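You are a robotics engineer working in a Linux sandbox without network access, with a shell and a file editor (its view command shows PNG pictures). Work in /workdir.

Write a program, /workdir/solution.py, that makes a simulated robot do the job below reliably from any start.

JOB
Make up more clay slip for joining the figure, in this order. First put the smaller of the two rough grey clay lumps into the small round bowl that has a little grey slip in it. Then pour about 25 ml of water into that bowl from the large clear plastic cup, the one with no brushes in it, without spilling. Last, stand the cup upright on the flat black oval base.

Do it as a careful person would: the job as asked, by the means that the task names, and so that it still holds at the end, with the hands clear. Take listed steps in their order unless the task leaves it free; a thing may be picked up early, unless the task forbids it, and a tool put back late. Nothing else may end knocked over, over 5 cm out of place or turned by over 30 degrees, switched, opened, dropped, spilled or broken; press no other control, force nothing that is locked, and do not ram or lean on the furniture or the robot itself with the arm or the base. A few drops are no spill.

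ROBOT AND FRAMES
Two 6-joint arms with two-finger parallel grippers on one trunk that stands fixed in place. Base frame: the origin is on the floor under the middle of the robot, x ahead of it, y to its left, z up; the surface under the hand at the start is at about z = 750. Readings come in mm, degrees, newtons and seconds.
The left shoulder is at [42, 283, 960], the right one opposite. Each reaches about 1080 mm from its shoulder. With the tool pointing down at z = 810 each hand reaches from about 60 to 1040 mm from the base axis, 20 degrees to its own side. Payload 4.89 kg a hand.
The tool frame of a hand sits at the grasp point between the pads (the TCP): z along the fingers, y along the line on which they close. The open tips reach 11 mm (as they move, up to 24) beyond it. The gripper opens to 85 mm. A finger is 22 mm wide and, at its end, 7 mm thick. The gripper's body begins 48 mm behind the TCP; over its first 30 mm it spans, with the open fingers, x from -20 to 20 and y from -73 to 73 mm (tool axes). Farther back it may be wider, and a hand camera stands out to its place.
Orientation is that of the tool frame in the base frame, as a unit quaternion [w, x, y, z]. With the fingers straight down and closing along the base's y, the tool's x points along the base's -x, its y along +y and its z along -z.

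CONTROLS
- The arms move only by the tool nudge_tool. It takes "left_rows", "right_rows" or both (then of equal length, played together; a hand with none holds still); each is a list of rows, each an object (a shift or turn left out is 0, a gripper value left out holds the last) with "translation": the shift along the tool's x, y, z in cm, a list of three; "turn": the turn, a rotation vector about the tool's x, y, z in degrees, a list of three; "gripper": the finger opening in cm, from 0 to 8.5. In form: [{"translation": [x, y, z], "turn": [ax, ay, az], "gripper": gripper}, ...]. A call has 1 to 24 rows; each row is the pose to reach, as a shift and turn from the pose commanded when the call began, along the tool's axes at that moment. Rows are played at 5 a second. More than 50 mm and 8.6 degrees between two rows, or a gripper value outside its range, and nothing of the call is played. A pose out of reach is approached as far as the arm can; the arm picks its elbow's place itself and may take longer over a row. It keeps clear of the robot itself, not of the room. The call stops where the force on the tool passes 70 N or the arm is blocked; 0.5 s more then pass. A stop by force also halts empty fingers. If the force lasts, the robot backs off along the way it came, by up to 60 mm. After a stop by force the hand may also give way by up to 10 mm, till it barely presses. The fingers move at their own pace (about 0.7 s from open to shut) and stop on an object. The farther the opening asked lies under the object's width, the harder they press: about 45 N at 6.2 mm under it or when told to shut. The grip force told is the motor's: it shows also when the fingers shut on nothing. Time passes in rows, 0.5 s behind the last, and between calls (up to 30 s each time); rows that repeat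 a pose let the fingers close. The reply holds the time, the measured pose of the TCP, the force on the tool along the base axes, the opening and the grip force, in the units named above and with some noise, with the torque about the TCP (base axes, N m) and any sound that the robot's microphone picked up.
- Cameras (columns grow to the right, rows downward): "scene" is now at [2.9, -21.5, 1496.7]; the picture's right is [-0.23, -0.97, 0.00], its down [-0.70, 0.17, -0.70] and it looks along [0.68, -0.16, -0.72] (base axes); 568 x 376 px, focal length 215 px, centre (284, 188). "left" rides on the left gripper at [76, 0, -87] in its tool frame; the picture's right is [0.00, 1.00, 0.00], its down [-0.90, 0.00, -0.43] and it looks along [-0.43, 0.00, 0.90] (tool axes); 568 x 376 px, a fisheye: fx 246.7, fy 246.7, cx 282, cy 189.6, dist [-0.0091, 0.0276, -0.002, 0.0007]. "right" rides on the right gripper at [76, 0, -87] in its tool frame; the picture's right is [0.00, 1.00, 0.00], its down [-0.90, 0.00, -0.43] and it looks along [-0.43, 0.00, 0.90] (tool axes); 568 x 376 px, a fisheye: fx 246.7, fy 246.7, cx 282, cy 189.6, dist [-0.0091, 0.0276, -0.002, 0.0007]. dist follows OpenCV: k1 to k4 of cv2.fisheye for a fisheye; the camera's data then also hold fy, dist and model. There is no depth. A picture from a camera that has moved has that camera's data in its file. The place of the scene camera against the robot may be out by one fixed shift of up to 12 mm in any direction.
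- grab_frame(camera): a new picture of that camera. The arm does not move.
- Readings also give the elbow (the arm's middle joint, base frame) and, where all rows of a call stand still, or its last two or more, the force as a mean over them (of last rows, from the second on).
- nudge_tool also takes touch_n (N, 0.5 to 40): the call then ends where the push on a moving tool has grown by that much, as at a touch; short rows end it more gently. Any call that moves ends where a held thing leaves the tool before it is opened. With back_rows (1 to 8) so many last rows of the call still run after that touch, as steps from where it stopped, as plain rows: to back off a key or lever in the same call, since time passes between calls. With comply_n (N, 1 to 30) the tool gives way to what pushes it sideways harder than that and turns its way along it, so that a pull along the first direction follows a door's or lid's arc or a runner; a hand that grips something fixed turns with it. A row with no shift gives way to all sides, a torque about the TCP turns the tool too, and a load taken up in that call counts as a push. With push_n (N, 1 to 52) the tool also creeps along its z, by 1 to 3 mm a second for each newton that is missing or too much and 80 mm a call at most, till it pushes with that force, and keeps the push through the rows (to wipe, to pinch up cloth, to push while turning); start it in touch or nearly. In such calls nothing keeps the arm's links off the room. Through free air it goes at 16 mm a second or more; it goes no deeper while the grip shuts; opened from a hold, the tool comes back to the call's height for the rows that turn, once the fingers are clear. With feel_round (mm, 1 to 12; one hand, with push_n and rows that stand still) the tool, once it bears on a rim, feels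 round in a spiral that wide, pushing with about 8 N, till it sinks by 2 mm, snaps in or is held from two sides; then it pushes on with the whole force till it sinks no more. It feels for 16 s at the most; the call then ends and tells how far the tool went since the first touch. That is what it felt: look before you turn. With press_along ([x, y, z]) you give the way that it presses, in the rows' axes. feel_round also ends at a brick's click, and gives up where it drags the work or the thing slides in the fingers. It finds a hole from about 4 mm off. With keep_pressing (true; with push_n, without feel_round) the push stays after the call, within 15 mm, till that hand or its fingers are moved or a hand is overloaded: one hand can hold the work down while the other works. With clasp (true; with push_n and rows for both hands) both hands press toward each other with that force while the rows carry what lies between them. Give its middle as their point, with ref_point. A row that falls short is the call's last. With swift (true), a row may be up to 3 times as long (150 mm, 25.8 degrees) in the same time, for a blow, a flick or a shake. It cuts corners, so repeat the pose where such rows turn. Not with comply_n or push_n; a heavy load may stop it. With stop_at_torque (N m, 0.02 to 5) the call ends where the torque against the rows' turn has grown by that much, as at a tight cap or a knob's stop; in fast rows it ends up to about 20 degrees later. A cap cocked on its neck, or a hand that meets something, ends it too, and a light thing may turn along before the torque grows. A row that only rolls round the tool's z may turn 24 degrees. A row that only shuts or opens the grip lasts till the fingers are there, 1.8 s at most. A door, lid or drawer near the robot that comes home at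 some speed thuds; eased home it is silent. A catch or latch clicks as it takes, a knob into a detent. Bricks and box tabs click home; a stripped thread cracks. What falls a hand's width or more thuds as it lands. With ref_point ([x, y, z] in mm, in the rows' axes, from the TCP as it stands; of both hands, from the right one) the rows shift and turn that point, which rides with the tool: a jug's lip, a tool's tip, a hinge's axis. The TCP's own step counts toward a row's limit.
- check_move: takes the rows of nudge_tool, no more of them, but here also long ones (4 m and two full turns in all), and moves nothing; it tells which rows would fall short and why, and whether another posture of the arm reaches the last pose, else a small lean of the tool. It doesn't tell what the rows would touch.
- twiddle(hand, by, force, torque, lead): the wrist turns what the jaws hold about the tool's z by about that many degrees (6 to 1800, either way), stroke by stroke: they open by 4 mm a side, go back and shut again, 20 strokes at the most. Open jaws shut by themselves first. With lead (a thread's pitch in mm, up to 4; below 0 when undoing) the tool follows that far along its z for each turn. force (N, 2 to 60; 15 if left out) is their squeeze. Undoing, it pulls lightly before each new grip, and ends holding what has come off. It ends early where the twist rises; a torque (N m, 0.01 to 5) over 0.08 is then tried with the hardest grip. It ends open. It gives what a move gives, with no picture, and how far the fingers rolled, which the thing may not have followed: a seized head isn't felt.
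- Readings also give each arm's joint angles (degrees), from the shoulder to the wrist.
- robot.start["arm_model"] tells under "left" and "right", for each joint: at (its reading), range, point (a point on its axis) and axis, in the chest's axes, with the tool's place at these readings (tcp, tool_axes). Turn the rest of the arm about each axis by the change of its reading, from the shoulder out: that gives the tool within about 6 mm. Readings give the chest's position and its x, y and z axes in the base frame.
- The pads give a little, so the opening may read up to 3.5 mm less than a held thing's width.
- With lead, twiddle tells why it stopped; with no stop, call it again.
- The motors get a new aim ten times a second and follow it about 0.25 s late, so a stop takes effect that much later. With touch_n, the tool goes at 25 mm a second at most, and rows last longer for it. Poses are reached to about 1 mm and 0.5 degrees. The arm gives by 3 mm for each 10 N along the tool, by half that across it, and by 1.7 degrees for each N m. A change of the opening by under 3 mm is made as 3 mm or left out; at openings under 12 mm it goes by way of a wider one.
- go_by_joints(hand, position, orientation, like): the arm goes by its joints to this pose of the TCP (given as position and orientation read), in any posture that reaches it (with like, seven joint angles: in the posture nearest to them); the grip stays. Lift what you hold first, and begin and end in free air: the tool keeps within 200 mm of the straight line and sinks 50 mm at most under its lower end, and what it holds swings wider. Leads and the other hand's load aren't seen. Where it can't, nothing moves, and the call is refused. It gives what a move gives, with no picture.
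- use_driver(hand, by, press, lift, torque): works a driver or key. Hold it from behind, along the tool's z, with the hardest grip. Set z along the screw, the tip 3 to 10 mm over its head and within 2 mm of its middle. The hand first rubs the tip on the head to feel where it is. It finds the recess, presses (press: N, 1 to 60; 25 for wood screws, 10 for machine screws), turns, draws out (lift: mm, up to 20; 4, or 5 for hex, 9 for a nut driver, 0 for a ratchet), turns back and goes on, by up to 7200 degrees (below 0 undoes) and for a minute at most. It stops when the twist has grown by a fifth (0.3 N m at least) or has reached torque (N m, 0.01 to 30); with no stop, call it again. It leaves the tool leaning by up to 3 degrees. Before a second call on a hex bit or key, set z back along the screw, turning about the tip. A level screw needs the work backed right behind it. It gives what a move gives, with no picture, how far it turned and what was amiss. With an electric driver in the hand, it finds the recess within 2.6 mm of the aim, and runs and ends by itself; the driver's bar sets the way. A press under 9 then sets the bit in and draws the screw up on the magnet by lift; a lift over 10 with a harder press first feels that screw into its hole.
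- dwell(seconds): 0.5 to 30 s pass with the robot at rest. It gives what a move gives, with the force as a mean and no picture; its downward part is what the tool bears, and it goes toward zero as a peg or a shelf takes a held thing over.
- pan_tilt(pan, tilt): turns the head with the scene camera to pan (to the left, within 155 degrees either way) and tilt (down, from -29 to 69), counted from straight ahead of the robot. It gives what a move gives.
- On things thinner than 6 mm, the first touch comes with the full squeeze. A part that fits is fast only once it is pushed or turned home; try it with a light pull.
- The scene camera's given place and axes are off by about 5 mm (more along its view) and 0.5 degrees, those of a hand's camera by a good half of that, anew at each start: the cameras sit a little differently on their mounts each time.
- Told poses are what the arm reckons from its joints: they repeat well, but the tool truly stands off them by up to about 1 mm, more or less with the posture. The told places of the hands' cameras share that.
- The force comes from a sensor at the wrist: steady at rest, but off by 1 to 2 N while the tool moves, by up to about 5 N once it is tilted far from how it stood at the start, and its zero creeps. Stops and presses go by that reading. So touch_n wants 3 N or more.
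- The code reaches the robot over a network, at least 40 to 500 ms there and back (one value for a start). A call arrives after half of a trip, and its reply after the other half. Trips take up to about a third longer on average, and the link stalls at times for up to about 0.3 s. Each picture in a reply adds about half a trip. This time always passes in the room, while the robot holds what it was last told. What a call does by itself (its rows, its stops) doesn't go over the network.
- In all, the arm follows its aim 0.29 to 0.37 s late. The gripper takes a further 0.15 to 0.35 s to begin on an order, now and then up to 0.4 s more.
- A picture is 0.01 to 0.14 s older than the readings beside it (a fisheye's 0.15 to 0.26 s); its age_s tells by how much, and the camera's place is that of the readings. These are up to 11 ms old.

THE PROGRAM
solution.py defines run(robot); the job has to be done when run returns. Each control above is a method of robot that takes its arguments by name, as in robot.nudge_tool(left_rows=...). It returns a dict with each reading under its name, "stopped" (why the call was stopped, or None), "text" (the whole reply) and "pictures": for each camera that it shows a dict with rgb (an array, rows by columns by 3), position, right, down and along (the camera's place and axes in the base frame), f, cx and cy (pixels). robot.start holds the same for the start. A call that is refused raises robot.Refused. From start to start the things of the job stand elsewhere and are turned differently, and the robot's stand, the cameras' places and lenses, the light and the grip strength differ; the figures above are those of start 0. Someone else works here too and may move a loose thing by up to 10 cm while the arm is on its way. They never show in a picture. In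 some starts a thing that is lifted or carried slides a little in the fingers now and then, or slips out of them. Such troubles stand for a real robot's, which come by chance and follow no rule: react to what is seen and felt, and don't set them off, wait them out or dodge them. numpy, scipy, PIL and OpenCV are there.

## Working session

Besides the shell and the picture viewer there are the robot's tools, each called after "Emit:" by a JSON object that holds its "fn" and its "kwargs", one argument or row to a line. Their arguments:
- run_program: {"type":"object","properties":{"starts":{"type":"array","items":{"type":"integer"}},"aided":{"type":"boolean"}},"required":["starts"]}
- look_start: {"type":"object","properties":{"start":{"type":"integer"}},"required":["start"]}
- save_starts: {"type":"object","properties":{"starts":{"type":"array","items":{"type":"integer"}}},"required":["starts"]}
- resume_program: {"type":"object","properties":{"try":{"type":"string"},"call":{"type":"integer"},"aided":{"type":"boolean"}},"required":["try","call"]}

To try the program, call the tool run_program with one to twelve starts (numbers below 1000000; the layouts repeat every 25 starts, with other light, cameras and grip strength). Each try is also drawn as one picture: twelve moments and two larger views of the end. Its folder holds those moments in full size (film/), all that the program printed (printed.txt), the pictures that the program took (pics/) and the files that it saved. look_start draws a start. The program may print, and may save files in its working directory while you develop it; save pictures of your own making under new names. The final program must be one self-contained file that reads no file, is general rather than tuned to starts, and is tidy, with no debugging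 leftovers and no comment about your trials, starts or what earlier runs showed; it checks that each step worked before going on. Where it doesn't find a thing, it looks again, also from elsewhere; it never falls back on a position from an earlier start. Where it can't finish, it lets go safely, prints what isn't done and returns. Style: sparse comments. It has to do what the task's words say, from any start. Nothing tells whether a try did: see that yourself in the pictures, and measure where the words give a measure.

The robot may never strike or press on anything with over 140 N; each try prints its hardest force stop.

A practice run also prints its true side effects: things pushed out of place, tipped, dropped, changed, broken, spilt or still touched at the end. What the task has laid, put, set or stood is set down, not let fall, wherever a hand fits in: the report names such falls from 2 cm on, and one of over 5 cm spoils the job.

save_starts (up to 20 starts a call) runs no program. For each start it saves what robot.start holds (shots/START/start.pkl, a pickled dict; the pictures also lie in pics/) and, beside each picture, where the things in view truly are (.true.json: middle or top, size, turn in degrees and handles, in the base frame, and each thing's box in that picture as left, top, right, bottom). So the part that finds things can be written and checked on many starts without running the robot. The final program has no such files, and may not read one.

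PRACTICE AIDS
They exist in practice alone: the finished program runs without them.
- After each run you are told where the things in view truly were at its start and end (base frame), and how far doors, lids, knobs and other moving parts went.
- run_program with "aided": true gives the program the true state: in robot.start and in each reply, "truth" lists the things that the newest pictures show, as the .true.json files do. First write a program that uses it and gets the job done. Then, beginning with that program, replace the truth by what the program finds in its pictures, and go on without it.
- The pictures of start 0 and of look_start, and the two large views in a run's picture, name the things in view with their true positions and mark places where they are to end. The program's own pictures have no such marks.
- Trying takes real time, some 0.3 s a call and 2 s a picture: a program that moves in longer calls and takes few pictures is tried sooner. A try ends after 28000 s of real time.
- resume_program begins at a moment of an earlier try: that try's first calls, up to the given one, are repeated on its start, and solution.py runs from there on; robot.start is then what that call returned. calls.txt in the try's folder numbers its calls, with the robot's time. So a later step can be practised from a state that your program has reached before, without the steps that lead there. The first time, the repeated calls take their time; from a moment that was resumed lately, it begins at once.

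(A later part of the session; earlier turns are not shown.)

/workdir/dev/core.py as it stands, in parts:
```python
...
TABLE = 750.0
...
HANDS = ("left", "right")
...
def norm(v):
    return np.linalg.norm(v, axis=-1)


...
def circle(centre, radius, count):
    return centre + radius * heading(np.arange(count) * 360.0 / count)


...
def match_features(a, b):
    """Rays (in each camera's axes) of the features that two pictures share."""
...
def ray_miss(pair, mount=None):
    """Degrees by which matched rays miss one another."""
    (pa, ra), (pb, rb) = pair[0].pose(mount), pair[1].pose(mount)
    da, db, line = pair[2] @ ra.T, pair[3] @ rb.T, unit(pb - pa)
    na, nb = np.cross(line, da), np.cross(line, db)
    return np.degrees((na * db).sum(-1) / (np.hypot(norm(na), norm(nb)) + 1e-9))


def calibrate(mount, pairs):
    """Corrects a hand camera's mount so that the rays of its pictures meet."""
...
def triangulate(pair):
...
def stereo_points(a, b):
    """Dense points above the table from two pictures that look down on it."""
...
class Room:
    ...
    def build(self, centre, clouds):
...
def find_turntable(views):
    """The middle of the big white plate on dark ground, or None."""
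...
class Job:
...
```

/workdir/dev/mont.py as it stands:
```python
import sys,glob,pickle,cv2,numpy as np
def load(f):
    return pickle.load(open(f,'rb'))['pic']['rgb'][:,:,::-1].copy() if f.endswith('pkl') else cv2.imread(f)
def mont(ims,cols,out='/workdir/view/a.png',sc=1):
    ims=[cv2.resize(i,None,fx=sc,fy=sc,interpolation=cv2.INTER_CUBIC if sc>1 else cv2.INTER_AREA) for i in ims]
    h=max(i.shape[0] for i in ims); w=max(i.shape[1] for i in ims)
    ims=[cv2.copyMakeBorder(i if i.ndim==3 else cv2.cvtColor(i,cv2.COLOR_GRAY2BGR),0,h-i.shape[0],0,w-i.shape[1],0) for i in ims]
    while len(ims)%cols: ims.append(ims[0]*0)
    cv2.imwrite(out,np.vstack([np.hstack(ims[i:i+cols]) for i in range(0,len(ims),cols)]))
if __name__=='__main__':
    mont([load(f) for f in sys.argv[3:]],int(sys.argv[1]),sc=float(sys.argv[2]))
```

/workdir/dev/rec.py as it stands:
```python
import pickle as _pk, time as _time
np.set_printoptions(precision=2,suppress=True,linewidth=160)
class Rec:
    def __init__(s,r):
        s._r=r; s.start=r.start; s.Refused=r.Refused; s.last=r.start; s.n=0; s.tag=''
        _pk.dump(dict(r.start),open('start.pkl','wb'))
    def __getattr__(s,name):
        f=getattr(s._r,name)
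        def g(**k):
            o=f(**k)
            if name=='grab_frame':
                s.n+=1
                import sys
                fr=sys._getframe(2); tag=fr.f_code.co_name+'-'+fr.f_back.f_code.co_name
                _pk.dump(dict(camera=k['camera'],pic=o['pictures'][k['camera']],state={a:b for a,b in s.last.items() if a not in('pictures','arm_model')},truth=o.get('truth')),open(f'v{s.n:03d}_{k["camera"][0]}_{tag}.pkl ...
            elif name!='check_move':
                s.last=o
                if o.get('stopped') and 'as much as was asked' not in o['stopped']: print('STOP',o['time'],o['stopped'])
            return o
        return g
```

Emit:
{"fn": "run_program", "kwargs": {
  "starts": [0,11,14,1],
  "aided": true
}}

```text
start 0: the program ran to its end; ended at 58 s after 32 calls; force stops 0; side effects: none; picture: runs/009_start0/film.png
truly, at the start (base frame, mm): small clay lump middle [732.0, 72.0, 820.0]; slip bowl middle [693.0, 276.0, 770.0], turned -90.0 degrees; clear water cup middle [880.0, -148.0, 804.0], turned -142.0 degrees; black oval base middle [499.0, -181.0, 754.0], turned -27.0 degrees; spray button middle [735.0, -141.0, 876.0], slid to -0.0 (shut 0.0, open 6.0); cream plastic smoother middle [672.0, 340.0, 751.0], turned -6.0 degrees; clay-crusted tub middle [700.0, 426.0, 812.0], turned -50.0 degrees; small spray bottle middle [735.0, -141.0, 807.0], turned -90.0 degrees; small split ring middle [713.0, -358.0, 799.0], turned -90.0 degrees; big clay lump middle [802.0, 157.0, 821.0]; clay rabbit charm middle [749.0, -328.0, 809.0], turned -118.0 degrees; turntable plate middle [786.0, 115.0, 804.0], turned to -0.0 degrees (shut 0.0, open 360.0); blue paint tube middle [748.0, 322.0, 761.0], turned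 -36.0 degrees; grey wooden stick middle [775.0, 272.0, 754.0], turned -26.0 degrees; paint-stained tissue middle [738.0, -228.0, 751.0], its own corners [[638.0, -237.0, 750.0], [673.0, -305.0, 751.0], [838.0, -220.0, 751.0], [804.0, -152.0, 751.0]], 100% lying open; grey tissue middle [752.0, -243.0, 750.0], its own corners [[643.0, -273.0, 750.0], [697.0, -342.0, 750.0], [861.0, -213.0, 750.0], [806.0, -144.0, 750.0]], 100% lying open
truly, at the end (base frame, mm): small clay lump middle [732.0, 72.0, 820.0]; slip bowl middle [693.0, 276.0, 770.0], turned -90.0 degrees; clear water cup middle [880.0, -148.0, 804.0], turned -142.0 degrees; black oval base middle [499.0, -181.0, 754.0], turned -27.0 degrees; spray button middle [735.0, -141.0, 876.0], slid to -0.0 (shut 0.0, open 6.0); clay rabbit charm middle [749.0, -328.0, 809.0], turned -118.0 degrees; small spray bottle middle [735.0, -141.0, 807.0], turned -90.0 degrees; clay-crusted tub middle [700.0, 426.0, 812.0], turned -50.0 degrees; small split ring middle [713.0, -358.0, 799.0], turned -90.0 degrees; clay cat charm middle [790.0, -354.0, 809.0], turned -85.0 degrees; paint-stained tissue middle [738.0, -228.0, 751.0], its own corners [[638.0, -237.0, 750.0], [673.0, -305.0, 751.0], [838.0, -220.0, 751.0], [804.0, -152.0, 751.0]], 100% lying open; grey tissue middle [752.0, -243.0, 750.0], its own corners [[643.0, -273.0, 750.0], [697.0, -342.0, 750.0], [861.0, -213.0, 750.0], [806.0, -144.0, 750.0]], 100% lying open; cream plastic smoother middle [672.0, 340.0, 751.0], turned -6.0 degrees; clay bear charm middle [842.0, -355.0, 808.0], turned -77.0 degrees; white drying plate middle [794.0, -407.0, 802.0], turned -90.0 degrees; blue paint tube middle [748.0, 322.0, 761.0], turned -36.0 degrees
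truly, parts that move: spray button slides from 0 (shut) to 6 (open) mm: -0 at the start, -0 to -0 on the way, -0 at the end; turntable plate turns from 0 (shut) to 360 (open) degrees: -0 at the start, -0 to -0 on the way, -0 at the end
[790. 124. 804.] [(array([0.01, 1.  , 0.  ]), np.float64(-581.4032510229192)), (array([-1.  ,  0.08, -0.  ]), np.float64(-1046.17780300176))] 56.69180393218994

start 11: the program ran to its end; ended at 52 s after 32 calls; force stops 0; side effects: none; picture: runs/009_start11/film.png
truly, at the start (base frame, mm): small clay lump middle [498.0, -891.0, 820.0]; slip bowl middle [615.0, -719.0, 770.0], turned -135.0 degrees; clear water cup middle [447.0, -1151.0, 804.0], turned 173.0 degrees; black oval base middle [65.0, -886.0, 754.0], turned 148.0 degrees; cream plastic smoother middle [645.0, -659.0, 751.0], turned -51.0 degrees; clay-crusted tub middle [725.0, -618.0, 812.0], turned -95.0 degrees; blue paint tube middle [686.0, -725.0, 761.0], turned -81.0 degrees; big clay lump middle [608.0, -880.0, 821.0]; blue ball tool middle [725.0, -684.0, 756.0], turned 131.0 degrees; turntable plate middle [567.0, -898.0, 804.0], turned to -0.0 degrees (shut 0.0, open 360.0); yellow paint pot middle [777.0, -655.0, 764.0], turned -61.0 degrees; white turntable middle [567.0, -898.0, 772.0], turned -135.0 degrees
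truly, at the end (base frame, mm): small clay lump middle [498.0, -891.0, 820.0]; slip bowl middle [615.0, -719.0, 770.0], turned -135.0 degrees; clear water cup middle [447.0, -1151.0, 804.0], turned 173.0 degrees; black oval base middle [65.0, -886.0, 754.0], turned 148.0 degrees; spray button middle [349.0, -1043.0, 876.0], slid to -0.0 (shut 0.0, open 6.0); small spray bottle middle [349.0, -1043.0, 807.0], turned -135.0 degrees; clay rabbit charm middle [227.0, -1186.0, 809.0], turned -163.0 degrees; small split ring middle [181.0, -1182.0, 799.0], turned -135.0 degrees; paint-stained tissue middle [290.0, -1108.0, 751.0], its own corners [[213.0, -1043.0, 750.0], [190.0, -1116.0, 751.0], [367.0, -1172.0, 751.0], [390.0, -1100.0, 751.0]], 100% lying open; grey tissue middle [289.0, -1127.0, 750.0], its own corners [[191.0, -1071.0, 750.0], [181.0, -1159.0, 750.0], [388.0, -1183.0, 750.0], [398.0, -1096.0, 750.0]], 100% lying open; pink smoothing stick middle [399.0, -971.0, 752.0], turned 166.0 degrees; clay cat charm middle [238.0, -1233.0, 809.0], turned -130.0 degrees; blue hook tool middle [449.0, -1023.0, 754.0], turned -172.0 degrees; clay bear charm middle [274.0, -1270.0, 808.0], turned -122.0 degrees; white drying plate middle [203.0, -1273.0, 802.0], turned -135.0 degrees; paint-stained foam tray middle [148.0, -1297.0, 821.0], turned -139.0 degrees
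truly, parts that move: turntable plate turns from 0 (shut) to 360 (open) degrees: -0 at the start, -0 to -0 on the way, -0 at the end; spray button slides from 0 (shut) to 6 (open) mm: -0 at the start, -0 to -0 on the way, -0 at the end
[ 558. -908.  804.] [(array([ 0.48,  0.88, -0.  ]), np.float64(-983.0975701780733))] 53.37224364280701

start 14: the program ran to its end; ended at 56 s after 32 calls; force stops 0; side effects: none; picture: runs/009_start14/film.png
truly, at the start (base frame, mm): small clay lump middle [682.0, 22.0, 820.0]; slip bowl middle [643.0, 226.0, 770.0], turned -90.0 degrees; clear water cup middle [584.0, -214.0, 804.0], turned 17.0 degrees; black oval base middle [455.0, -37.0, 754.0], turned -137.0 degrees; spray button middle [685.0, -191.0, 876.0], slid to -0.0 (shut 0.0, open 6.0); small spray bottle middle [685.0, -191.0, 807.0], turned -90.0 degrees; clay rabbit charm middle [699.0, -378.0, 809.0], turned -118.0 degrees; small split ring middle [663.0, -408.0, 799.0], turned -90.0 degrees; clay cat charm middle [740.0, -404.0, 809.0], turned -85.0 degrees; clay-crusted tub middle [650.0, 376.0, 812.0], turned -50.0 degrees; paint-stained tissue middle [688.0, -278.0, 751.0], its own corners [[588.0, -287.0, 750.0], [623.0, -355.0, 751.0], [788.0, -270.0, 751.0], [754.0, -202.0, 751.0]], 100% lying open; grey tissue middle [702.0, -293.0, 750.0], its own corners [[593.0, -323.0, 750.0], [647.0, -392.0, 750.0], [811.0, -263.0, 750.0], [756.0, -194.0, 750.0]], 100% lying open; white pen middle [520.0, -183.0, 754.0], turned 108.0 degrees; clay bear charm middle [792.0, -405.0, 808.0], turned -77.0 degrees; pink smoothing stick middle [669.0, -105.0, 752.0], turned -149.0 degrees; cream plastic smoother middle [622.0, 290.0,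 751.0], turned -6.0 degrees
truly, at the end (base frame, mm): small clay lump middle [682.0, 22.0, 820.0]; slip bowl middle [643.0, 226.0, 770.0], turned -90.0 degrees; clear water cup middle [584.0, -214.0, 804.0], turned 17.0 degrees; black oval base middle [455.0, -37.0, 754.0], turned -137.0 degrees; spray button middle [685.0, -191.0, 876.0], slid to -0.0 (shut 0.0, open 6.0); clay-crusted tub middle [650.0, 376.0, 812.0], turned -50.0 degrees; small spray bottle middle [685.0, -191.0, 807.0], turned -90.0 degrees; clay rabbit charm middle [699.0, -378.0, 809.0], turned -118.0 degrees; small split ring middle [663.0, -408.0, 799.0], turned -90.0 degrees; clay cat charm middle [740.0, -404.0, 809.0], turned -85.0 degrees; cream plastic smoother middle [622.0, 290.0, 751.0], turned -6.0 degrees; paint-stained tissue middle [688.0, -278.0, 751.0], its own corners [[588.0, -287.0, 750.0], [623.0, -355.0, 751.0], [788.0, -270.0, 751.0], [754.0, -202.0, 751.0]], 100% lying open; grey tissue middle [702.0, -293.0, 750.0], its own corners [[593.0, -323.0, 750.0], [647.0, -392.0, 750.0], [811.0, -263.0, 750.0], [756.0, -194.0, 750.0]], 100% lying open; clay bear charm middle [792.0, -405.0, 808.0], turned -77.0 degrees; blue paint tube middle [698.0, 272.0, 761.0], turned -36.0 degrees; white pen middle [520.0, -183.0, 754.0], turned 108.0 degrees
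truly, parts that move: spray button slides from 0 (shut) to 6 (open) mm: -0 at the start, -0 to -0 on the way, -0 at the end; turntable plate turns from 0 (shut) to 360 (open) degrees: -0 at the start, -0 to -0 on the way, -0 at the end
[734.  68. 804.] [(array([-0.45,  0.89, -0.  ]), np.float64(-761.240211353328))] 55.060572385787964

start 1: the program ran to its end; ended at 51 s after 32 calls; force stops 0; side effects: none; picture: runs/009_start1/film.png
truly, at the start (base frame, mm): small clay lump middle [632.0, -28.0, 820.0]; slip bowl middle [593.0, 176.0, 770.0], turned -90.0 degrees; clear water cup middle [780.0, -248.0, 804.0], turned -142.0 degrees; black oval base middle [419.0, -311.0, 754.0], turned 68.0 degrees; spray button middle [635.0, -241.0, 876.0], slid to -0.0 (shut 0.0, open 6.0); clay rabbit charm middle [649.0, -428.0, 809.0], turned -118.0 degrees; small spray bottle middle [635.0, -241.0, 807.0], turned -90.0 degrees; clay cat charm middle [690.0, -454.0, 809.0], turned -85.0 degrees; small split ring middle [613.0, -458.0, 799.0], turned -90.0 degrees; clay bear charm middle [742.0, -455.0, 808.0], turned -77.0 degrees; paint-stained tissue middle [638.0, -328.0, 751.0], its own corners [[538.0, -337.0, 750.0], [573.0, -405.0, 751.0], [738.0, -320.0, 751.0], [704.0, -252.0, 751.0]], 100% lying open; grey tissue middle [652.0, -343.0, 750.0], its own corners [[543.0, -373.0, 750.0], [597.0, -442.0, 750.0], [761.0, -313.0, 750.0], [706.0, -244.0, 750.0]], 100% lying open; white drying plate middle [694.0, -507.0, 802.0], turned -90.0 degrees; big clay lump middle [702.0, 57.0, 821.0]; paint-stained foam tray middle [672.0, -562.0, 821.0], turned -94.0 degrees; clay-crusted tub middle [600.0, 326.0, 812.0], turned -50.0 degrees
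truly, at the end (base frame, mm): small clay lump middle [632.0, -28.0, 820.0]; slip bowl middle [593.0, 176.0, 770.0], turned -90.0 degrees; clear water cup middle [780.0, -248.0, 804.0], turned -142.0 degrees; black oval base middle [419.0, -311.0, 754.0], turned 68.0 degrees; spray button middle [635.0, -241.0, 876.0], slid to -0.0 (shut 0.0, open 6.0); clay-crusted tub middle [600.0, 326.0, 812.0], turned -50.0 degrees; small spray bottle middle [635.0, -241.0, 807.0], turned -90.0 degrees; clay rabbit charm middle [649.0, -428.0, 809.0], turned -118.0 degrees; small split ring middle [613.0, -458.0, 799.0], turned -90.0 degrees; cream plastic smoother middle [572.0, 240.0, 751.0], turned -6.0 degrees; paint-stained tissue middle [638.0, -328.0, 751.0], its own corners [[538.0, -337.0, 750.0], [573.0, -405.0, 751.0], [738.0, -320.0, 751.0], [704.0, -252.0, 751.0]], 100% lying open; clay cat charm middle [690.0, -454.0, 809.0], turned -85.0 degrees; grey tissue middle [652.0, -343.0, 750.0], its own corners [[543.0, -373.0, 750.0], [597.0, -442.0, 750.0], [761.0, -313.0, 750.0], [706.0, -244.0, 750.0]], 100% lying open; blue paint tube middle [648.0, 222.0, 761.0], turned -36.0 degrees; blue ball tool middle [646.0, 279.0, 756.0], turned 176.0 degrees; clay bear charm middle [742.0, -455.0, 808.0], turned -77.0 degrees
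truly, parts that move: spray button slides from 0 (shut) to 6 (open) mm: -0 at the start, -0 to -0 on the way, -0 at the end; turntable plate turns from 0 (shut) to 360 (open) degrees: -0 at the start, -0 to -0 on the way, -0 at the end
[678.  20. 804.] [(array([-0.44,  0.9 ,  0.  ]), np.float64(-776.8432423673632))] 54.38260221481323
```

```bash
cd /workdir
cat > dev/off.py <<'E'
import sys; sys.path.insert(0,'/workdir/dev')
from core import *; import pickle,glob,time,os
from mont import mont
np.set_printoptions(precision=2,suppress=True,linewidth=170)
class Fake: pass
def job(run):
    f=Fake(); f.start=pickle.load(open(f'/workdir/runs/{run}/start.pkl','rb')); return Job(f)
def recs(run,pat='*'):
    return [dict(pickle.load(open(p,'rb')),name=os.path.basename(p)[:-4]) for p in sorted(glob.glob(f'/workdir/runs/{run}/v[0-9]*.pkl')) if __import__('fnmatch').fnmatch(os.path.basename(p)[:-4],pat)]
def view(j,r):
    j.rig.state=r['state']; return j.rig.view(r['camera'],r['pic'])
def surveyed(run,n=16):
    j=job(run); j.truth={}
    j.plate=find_turntable([v[0] for v in j.views.values()])
    for r in recs(run,'*add_view*')[:n]:
        v=view(j,r); h=r['camera']
        j.pairs[h]+=[match_features(o,v) for o in j.views[h] if 50<norm(o.place-v.place)<270]
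        j.views[h].append(v)
        for t in r['truth'] or []: j.truth.setdefault(t['name'],np.array(t['centre']))
    return j
def hmap(j):
    H=j.room.heights
    im=cv2.applyColorMap(np.clip((H-TABLE)*1.5,0,255).astype(np.uint8),cv2.COLORMAP_TURBO)
    return im[::-1,::-1]
E
cat > dev/t2.py <<'E'
from off import *
ims=[];ims2=[]
for s in (0,1,11,14):
    j=surveyed(f'009_start{s}')
    for h in HANDS:
        t=time.time()
        if not j.pairs[h]: continue
        e0=np.median(np.abs(np.concatenate([ray_miss(p) for p in j.pairs[h]])))
        calibrate(j.rig.mounts[h],j.pairs[h])
        e=np.concatenate([ray_miss(p) for p in j.pairs[h]])
        P=np.vstack([triangulate(p) for p in j.pairs[h]])
        print(s,h,len(j.pairs[h]),len(e),j.rig.mounts[h],round(e0,3),np.median(abs(e)).round(3),'table',np.median(P[abs(P[:,2]-750)<8,2]).round(1) if len(P) else 0,round(time.time()-t,1))
    P=np.vstack([triangulate(p) for h in HANDS for p in j.pairs[h]])
    im=np.zeros((400,400,3),np.uint8)
    for p in P:
        if abs(p[2]-750)>30: cv2.circle(im,(int(200-(p[1]-j.plate[1])/5),int(150-(p[0]-j.plate[0])/5)),1,(255,128,0) if p[2]<750 else (0,255,0) if p[2]<880 else (0,0,255),-1)
    ims.append(im)
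    t=time.time()
    cl=[stereo_points(a,b) for h in HANDS for a,b in itertools.combinations(j.views[h][2:],2) if 90<norm(a.place-b.place)<200]
    j.room.build(j.plate,cl); print(len(cl),time.time()-t)
    ims2.append(cv2.resize(hmap(j)[50:250,:],None,fx=2.7,fy=2.7,interpolation=cv2.INTER_NEAREST))
mont(ims,4); mont(ims2,2,'/workdir/view/b.png')
E
cd dev; python3 t2.py
```

```text
0 left 24 5203 [-0.95  1.56  0.54  0.07  0.37  0.14] 0.068 0.039 table 751.1 0.2
0 right 24 6120 [ 1.99  1.64  1.93 -0.4  -0.11 -0.05] 0.152 0.036 table 748.1 0.2
26 6.980322360992432
1 left 28 6449 [-0.9  -2.17 -1.19 -0.09  0.11  0.03] 0.064 0.038 table 745.0 0.2
1 right 25 6775 [-1.12  0.18  0.03  0.   -0.18 -0.09] 0.083 0.043 table 749.2 0.2
24 6.225770711898804
11 left 1 498 [0. 0. 0. 0. 0. 0.] 0.041 0.041 table 747.6 0.0
11 right 56 12944 [ 2.16  1.51  1.15 -0.07 -0.14  0.14] 0.118 0.05 table 747.4 0.6
32 7.974510192871094
14 left 28 7183 [-0.7   0.47  0.76 -0.21 -0.29  0.02] 0.137 0.035 table 751.6 0.2
14 right 24 5353 [ 0.63 -0.16  0.99 -0.04  0.05 -0.06] 0.063 0.044 table 747.7 0.1
24 6.127357006072998
```

View /workdir/view/a.png

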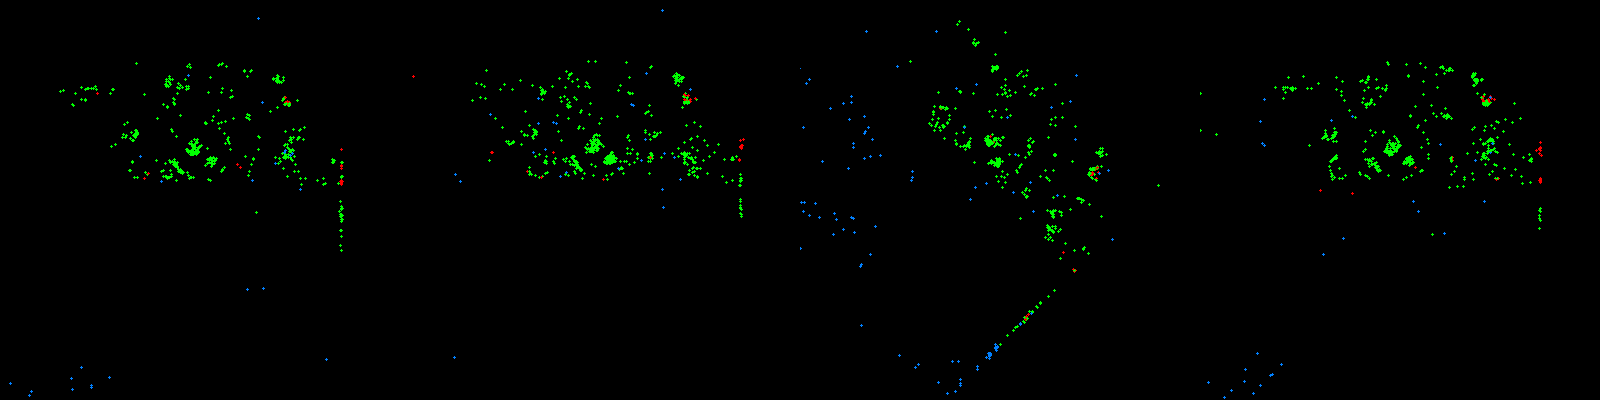

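View /workdir/view/b.png

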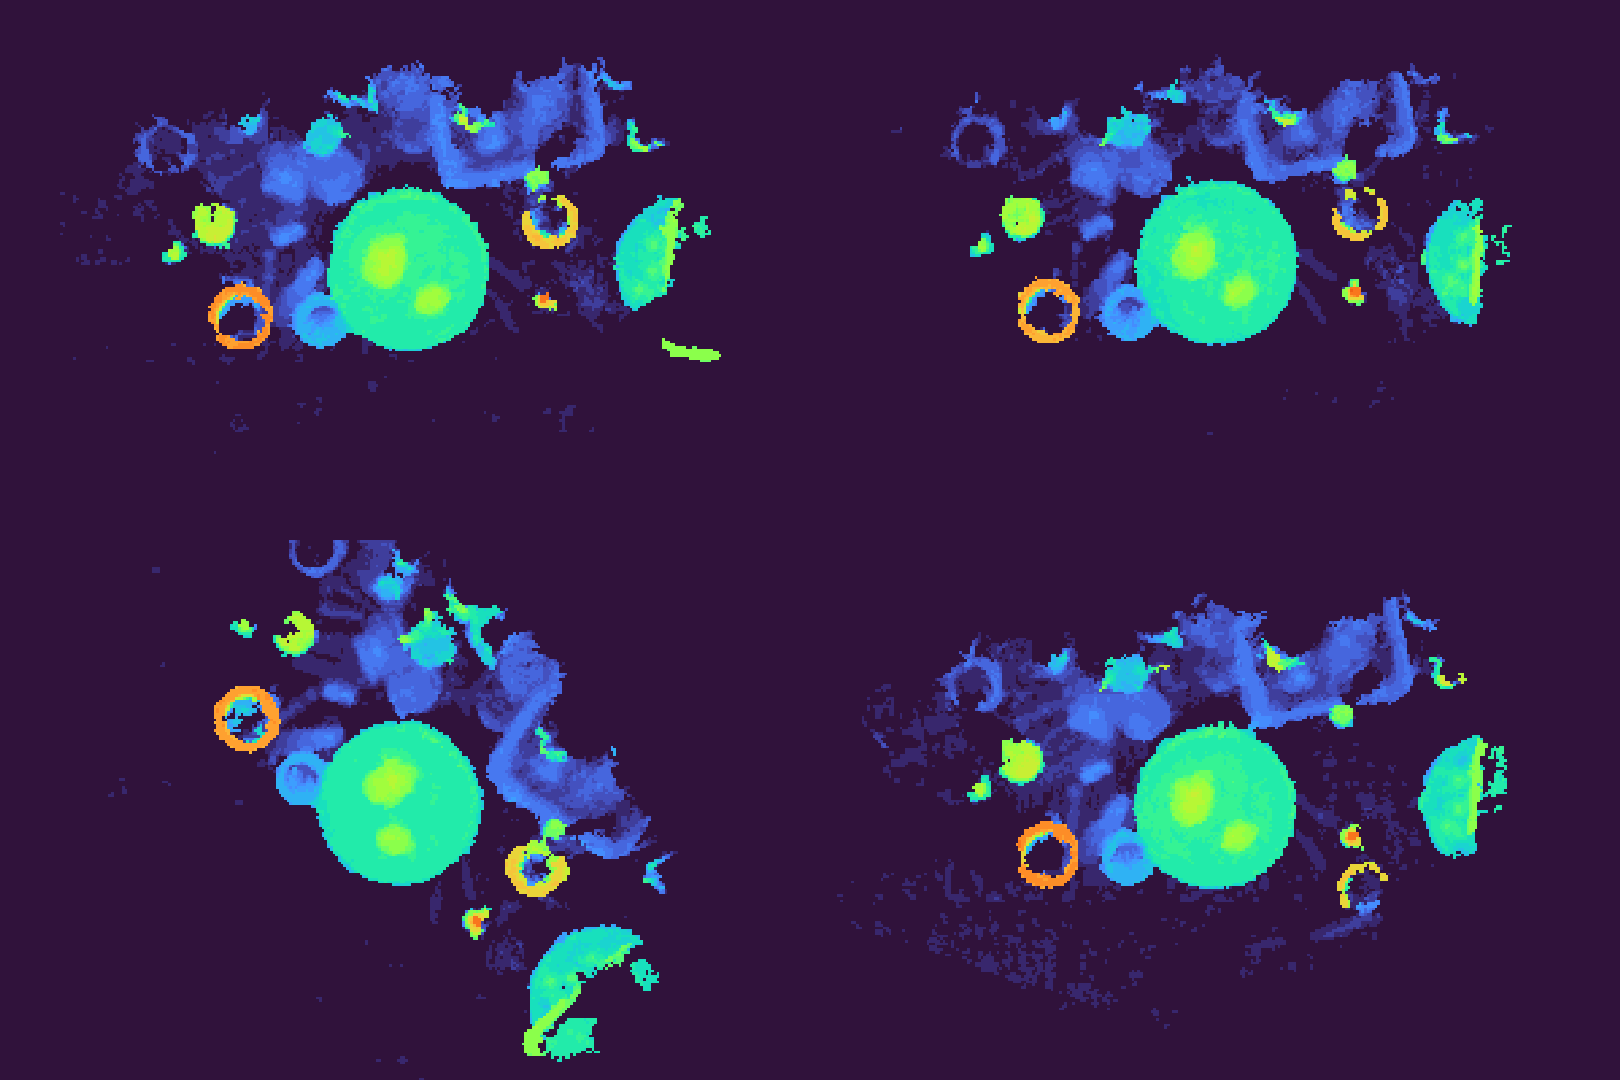

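```bash
cd /workdir && ls && wc -l src/*.py dev/*.py
```

```text
__pycache__
dev
pics
runs
shots
solution.py
src
start0
view
  162 src/10_base.py
  150 src/20_room.py
  262 src/30_arm.py
   31 src/40_find.py
   49 src/50_job.py
   45 dev/base.py
  654 dev/core.py
   28 dev/e1.py
   28 dev/e2.py
   42 dev/e3.py
   29 dev/e4.py
   20 dev/e5.py
    3 dev/e6.py
   24 dev/geo.py
   29 dev/kin.py
   11 dev/mont.py
   24 dev/off.py
   20 dev/rec.py
   13 dev/t1.py
   22 dev/t2.py
   19 dev/tab.py
 1665 total
```

```bash
cd /workdir && cat src/10_base.py src/20_room.py
```

```text
"""Make up clay slip: small lump into the bowl, 25 ml of water onto it, cup onto the oval base."""
import itertools

import cv2
import numpy as np
from scipy import ndimage
from scipy.optimize import least_squares
from scipy.spatial import cKDTree
from scipy.spatial.transform import Rotation

TABLE = 750.0
UP = np.array([0.0, 0.0, 1.0])
HANDS = ("left", "right")
CAMERA = np.array([76.0, 0.0, -87.0])
OPEN = 85.0


class Halt(Exception):
    """The job cannot go on."""


def norm(v):
    return np.linalg.norm(v, axis=-1)


def unit(v):
    return v / (norm(v)[..., None] + 1e-12)


def spin(rotvec):
    return Rotation.from_rotvec(rotvec, degrees=True).as_matrix()


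def heading(azimuth):
    a = np.radians(azimuth)
    return np.stack([np.cos(a), np.sin(a), 0 * a], -1)


def bearing(v):
    return np.degrees(np.arctan2(v[1], v[0]))


def at_height(p, z):
    return np.array([p[0], p[1], z], float)


def circle(centre, radius, count):
    return centre + radius * heading(np.arange(count) * 360.0 / count)


def pointing(azimuth, pitch):
    """Tool axes for fingers that dip by pitch, with the camera on top."""
    z = heading(azimuth) * np.cos(np.radians(pitch)) - UP * np.sin(np.radians(pitch))
    y = heading(azimuth - 90.0)
    return np.column_stack([np.cross(y, z), y, z])


def downward(azimuth):
    """Tool axes for fingers straight down, with the camera looking toward azimuth."""
    return pointing(azimuth + 180.0, 90.0)


def path_through(poses, step=25.0, turn=5.0):
    """Positions and axes along straight legs through the poses, the first one included."""
    P, R = [poses[0][0]], [poses[0][1]]
    for (p0, r0), (p1, r1) in zip(poses, poses[1:]):
        w = Rotation.from_matrix(r1 @ r0.T).as_rotvec(degrees=True)
        count = max(1, int(np.ceil(max(norm(p1 - p0) / step, norm(w) / turn))))
        share = np.arange(1, count + 1)[:, None] / count
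        P.extend(p0 + share * (p1 - p0))
        R.extend(spin(share * w) @ r0)
    return np.array(P), np.array(R)


# ---------------------------------------------------------------- pictures

def sample(image, uv):
    uv = uv.astype(np.float32)
    flat = uv if uv.ndim == 3 else uv.reshape(1, -1, 2)
    out = cv2.remap(image, flat[..., 0], flat[..., 1], cv2.INTER_LINEAR)
    return out.reshape(uv.shape[:-1] + image.shape[2:])


def blur(image, sigma):
    return cv2.GaussianBlur(image, (0, 0), sigma)


class View:
    """A picture with its camera. mount is the camera's own correction, shared by its pictures."""

    def __init__(self, picture, mount, blockers):
        self.rgb = np.asarray(picture["rgb"]).astype(np.float32)
        self.told_place = np.array(picture["position"], float)
        self.told_axes = np.column_stack([picture[k] for k in ("right", "down", "along")])
        self.focal = np.array([picture["f"], picture.get("fy", picture["f"])], float)
        self.centre = np.array([picture["cx"], picture["cy"]], float)
        self.dist = picture["dist"] if picture.get("model") == "fisheye" else None
        self.mount = mount
        self.free = self.uncovered(*blockers)

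    def pose(self, mount=None):
        mount = self.mount if mount is None else mount
        return self.told_place + self.told_axes @ mount[:3], self.told_axes @ spin(mount[3:])

    @property
    def place(self):
        return self.pose()[0]

    @property
    def light(self):
        return np.log(self.rgb.mean(2) + 12)

    @property
    def blue(self):
        log = np.log(self.rgb + 12)
        return (log[..., 1] + log[..., 2]) / 2 - log[..., 0]

    def bend(self, angle):
        return angle * np.polyval([*self.dist[::-1], 1.0], angle * angle)

    def project(self, points):
        place, axes = self.pose()
        d = (points - place) @ axes
        if self.dist is None:
            scale = 1 / np.maximum(d[..., 2], 1e-3)
        else:
            r = np.hypot(d[..., 0], d[..., 1]) + 1e-9
            scale = self.bend(np.arctan2(r, d[..., 2])) / r
        return np.clip(self.centre + self.focal * d[..., :2] * scale[..., None], -9999, 9999)

    def rays(self, uv):
        """Unit rays in the camera's own axes."""
        xy = (uv - self.centre) / self.focal
        r = norm(xy) + 1e-9
        grid = np.linspace(0, 1.7, 400)
        angle = np.arctan(r) if self.dist is None else np.interp(r, self.bend(grid), grid)
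        return np.concatenate([xy * (np.sin(angle) / r)[..., None], np.cos(angle)[..., None]], -1)

    def uncovered(self, centres, radii):
        """1 where the picture shows neither the robot nor the lens's dark corners."""
        h, w = self.rgb.shape[:2]
        rays = self.rays(np.stack(np.meshgrid(np.arange(1.5, w, 4), np.arange(1.5, h, 4)), -1))
        d = (centres - self.told_place) @ self.told_axes
        outside = norm(d) > radii + 8
        d, radii = d[outside], radii[outside]
        hidden = (rays @ d.T > np.sqrt(norm(d) ** 2 - radii ** 2)).any(-1)
        if self.dist is not None:
            hidden |= rays[..., 2] < np.cos(np.radians(62))
        return cv2.resize((~hidden).astype(np.float32), (w, h), interpolation=cv2.INTER_NEAREST)

    def lay(self, image, points):
        """The image's values at these points of the room, and whether they are in sight."""
        uv = self.project(points)
        return sample(image, uv), sample(self.free, uv) > 0.99


def level_grid(centre, z, half, cell):
    steps = np.arange(-half, half + cell / 2, cell)
    x, y = np.meshgrid(centre[0] + steps, centre[1] + steps)
    return np.stack([x, y, np.full_like(x, z)], -1)


# ---------------------------------------------------------------- the room, from stereo

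def match_features(a, b):
    """Rays (in each camera's axes) of the features that two pictures share."""
    for view in (a, b):
        if not hasattr(view, "features"):
            grey = view.rgb.mean(2).astype(np.uint8)
            spots, marks = cv2.SIFT_create(1800, contrastThreshold=0.015).detectAndCompute(
                grey, cv2.erode(view.free, np.ones((7, 7))).astype(np.uint8))
            view.features = view.rays(np.array([s.pt for s in spots]).reshape(-1, 2) - 0.25), marks
    if min(len(a.features[0]), len(b.features[0])) < 2:
        return a, b, np.zeros((0, 3)), np.zeros((0, 3))
    found = cv2.BFMatcher().knnMatch(a.features[1], b.features[1], k=2)
    index = np.array([(m.queryIdx, m.trainIdx) for m, n in found if m.distance < 0.78 * n.distance],
                     int).reshape(-1, 2)
    rays = a.features[0][index[:, 0]], b.features[0][index[:, 1]]
    keep = np.abs(ray_miss((a, b, *rays))) < 2.0
    return a, b, rays[0][keep], rays[1][keep]


def ray_miss(pair, mount=None):
    """Degrees by which matched rays miss one another."""
    (pa, ra), (pb, rb) = pair[0].pose(mount), pair[1].pose(mount)
    da, db, line = pair[2] @ ra.T, pair[3] @ rb.T, unit(pb - pa)
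    na, nb = np.cross(line, da), np.cross(line, db)
    return np.degrees((na * db).sum(-1) / (np.hypot(norm(na), norm(nb)) + 1e-9))


def calibrate(mount, pairs):
    """Corrects a hand camera's mount so that the rays of its pictures meet."""
    pairs = [p for p in pairs if len(p[2]) >= 20]
    if len(pairs) < 3:
        return

    def misses(x):
        soft = [0.15 * np.arcsinh(ray_miss(p, x) / 0.15) for p in pairs]
        return np.concatenate([np.tanh(s / 0.2) * 8 / np.sqrt(len(s)) for s in soft]
                              + [x[:3] / 2.5, x[3:] / 0.3])

    mount[:] = least_squares(misses, mount, x_scale=[1, 1, 1, 0.1, 0.1, 0.1], max_nfev=25).x


def triangulate(pair):
    (pa, ra), (pb, rb) = pair[0].pose(), pair[1].pose()
    da, db = pair[2] @ ra.T, pair[3] @ rb.T
    n = np.cross(da, db)
    along = (np.cross(pb - pa, db) * n).sum(-1) / (norm(n) ** 2 + 1e-12)
    good = (norm(n) > 0.06) & (along > 120) & (np.abs(ray_miss(pair)) < 0.4)
    return (pa + da * along[:, None])[good]


def find_walls(points):
    """Upright planes with nothing behind them, as (normal toward the robot, offset)."""
    rest = points[(np.abs(points[:, 2] - TABLE) > 30) & (points[:, 2] > 150)]
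    walls, rng = [], np.random.default_rng(0)
    while len(rest) >= 15 and len(walls) < 3:
        best = None
        for i, j in rng.integers(len(rest), size=(600, 2)):
            normal = unit(np.cross(rest[i] - rest[j], UP))
            normal = normal * -np.sign(normal @ rest[i])
            on = rest[np.abs((rest - rest[i]) @ normal) < 15]
            if len(on) < 15 or (best is not None and len(on) <= len(best)):
                continue
            low, high = np.percentile(np.c_[on @ np.cross(normal, UP), on[:, 2]], [10, 90], axis=0)
            behind = np.mean((points - rest[i]) @ normal < -40)
            if (high - low > [180, 90]).all() and high[1] > TABLE + 110 and behind < 0.02:
                best = on
        if best is None:
            break
        middle = at_height(best.mean(0), 0)
        normal = np.append(np.linalg.svd(best[:, :2] - middle[:2], full_matrices=False)[2][1], 0)
        normal = normal * -np.sign(normal @ middle)
        walls.append((normal, normal @ middle))
        rest = rest[(rest - middle) @ normal > 45]
    return walls


def stereo_points(a, b):
    """Dense points above the table from two pictures that look down on it."""
    cell, half, shifts = 1.6, 480, 112
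    pa, pb = a.place, b.place
    span = norm(pb - pa)
    ex = (pb - pa) / span
    ez = unit(ex * ex[2] - UP)
    depth = (pa[2] - TABLE + 25) / -ez[2]
    u, v = np.meshgrid(np.arange(-half - shifts * cell, half, cell) + span / 2,
                       np.arange(-half, half, cell))
    plane = pa + depth * ez + u[..., None] * ex + v[..., None] * np.cross(ez, ex)
    images, seen = [], []
    for view in (a, b):
        light = view.light
        detail = light - blur(light, 5)
        detail /= np.sqrt(blur(detail * detail, 5)) + 0.025
        image, free = view.lay(np.clip(128 + 45 * detail, 0, 255).astype(np.uint8), plane)
        images.append(image)
        seen.append(ndimage.binary_erosion(free, iterations=3))
    matcher = cv2.StereoSGBM_create(0, shifts, 5, P1=300, P2=2400, disp12MaxDiff=1, preFilterCap=63,
                                    uniquenessRatio=12, speckleWindowSize=50, speckleRange=1,
                                    mode=cv2.STEREO_SGBM_MODE_HH)
    shift = matcher.compute(*images) / 16.0
    rows, columns = np.nonzero((shift > 1) & seen[0])
    shift = shift[rows, columns]
    both = seen[1][rows, np.maximum(columns - shift.astype(int), 0)]
    return (pa + (plane[rows, columns] - pa) * (span / (span + shift * cell))[:, None])[both]


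class Room:
    """What stands on the table, as a map of heights, and the walls."""
    CELL = 5.0

    def __init__(self):
        self.walls = []
        self.heights = None

    def build(self, centre, clouds):
        self.corner = at_height(centre - 750, TABLE)
        shape = (300, 300, 52)
        votes = np.zeros(shape, np.uint8)
        for cloud in clouds:
            index = np.round((cloud - self.corner) / self.CELL).astype(int)
            index = index[((index >= 0) & (index < shape)).all(1)]
            filled = np.zeros(shape, np.uint8)
            filled[tuple(index.T)] = 1
            votes += ndimage.maximum_filter(filled, (1, 1, 3))
        solid = votes >= 3
        labels, _ = ndimage.label(solid, np.ones((3, 3, 3)))
        solid &= (np.bincount(labels.ravel()) >= 14)[labels]
        top = (solid * np.arange(shape[2])).max(2)
        self.heights = TABLE + self.CELL * np.maximum(top - 1, 0)
        self.field = None

    def mark(self, centre, radius, z):
        """Sets a round patch of the map to this height."""
        cells = np.indices(self.heights.shape).transpose(1, 2, 0) * self.CELL + self.corner[:2]
        self.heights[norm(cells - centre[:2]) < radius] = z
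        self.field = None

    def clearance(self, points):
        gap = points[..., 2] - TABLE
        for normal, offset in self.walls:
            gap = np.minimum(gap, points @ normal - offset - 12)
        if self.heights is not None:
            if self.field is None:
                empty = self.heights[..., None] < TABLE + self.CELL * np.arange(60) - 1
                self.field = ndimage.distance_transform_edt(empty, self.CELL).astype(np.float32)
            index = np.moveaxis((points - self.corner) / self.CELL, -1, 0)
            gap = np.minimum(gap, ndimage.map_coordinates(self.field, index, order=1, cval=999.0))
        return gap
```

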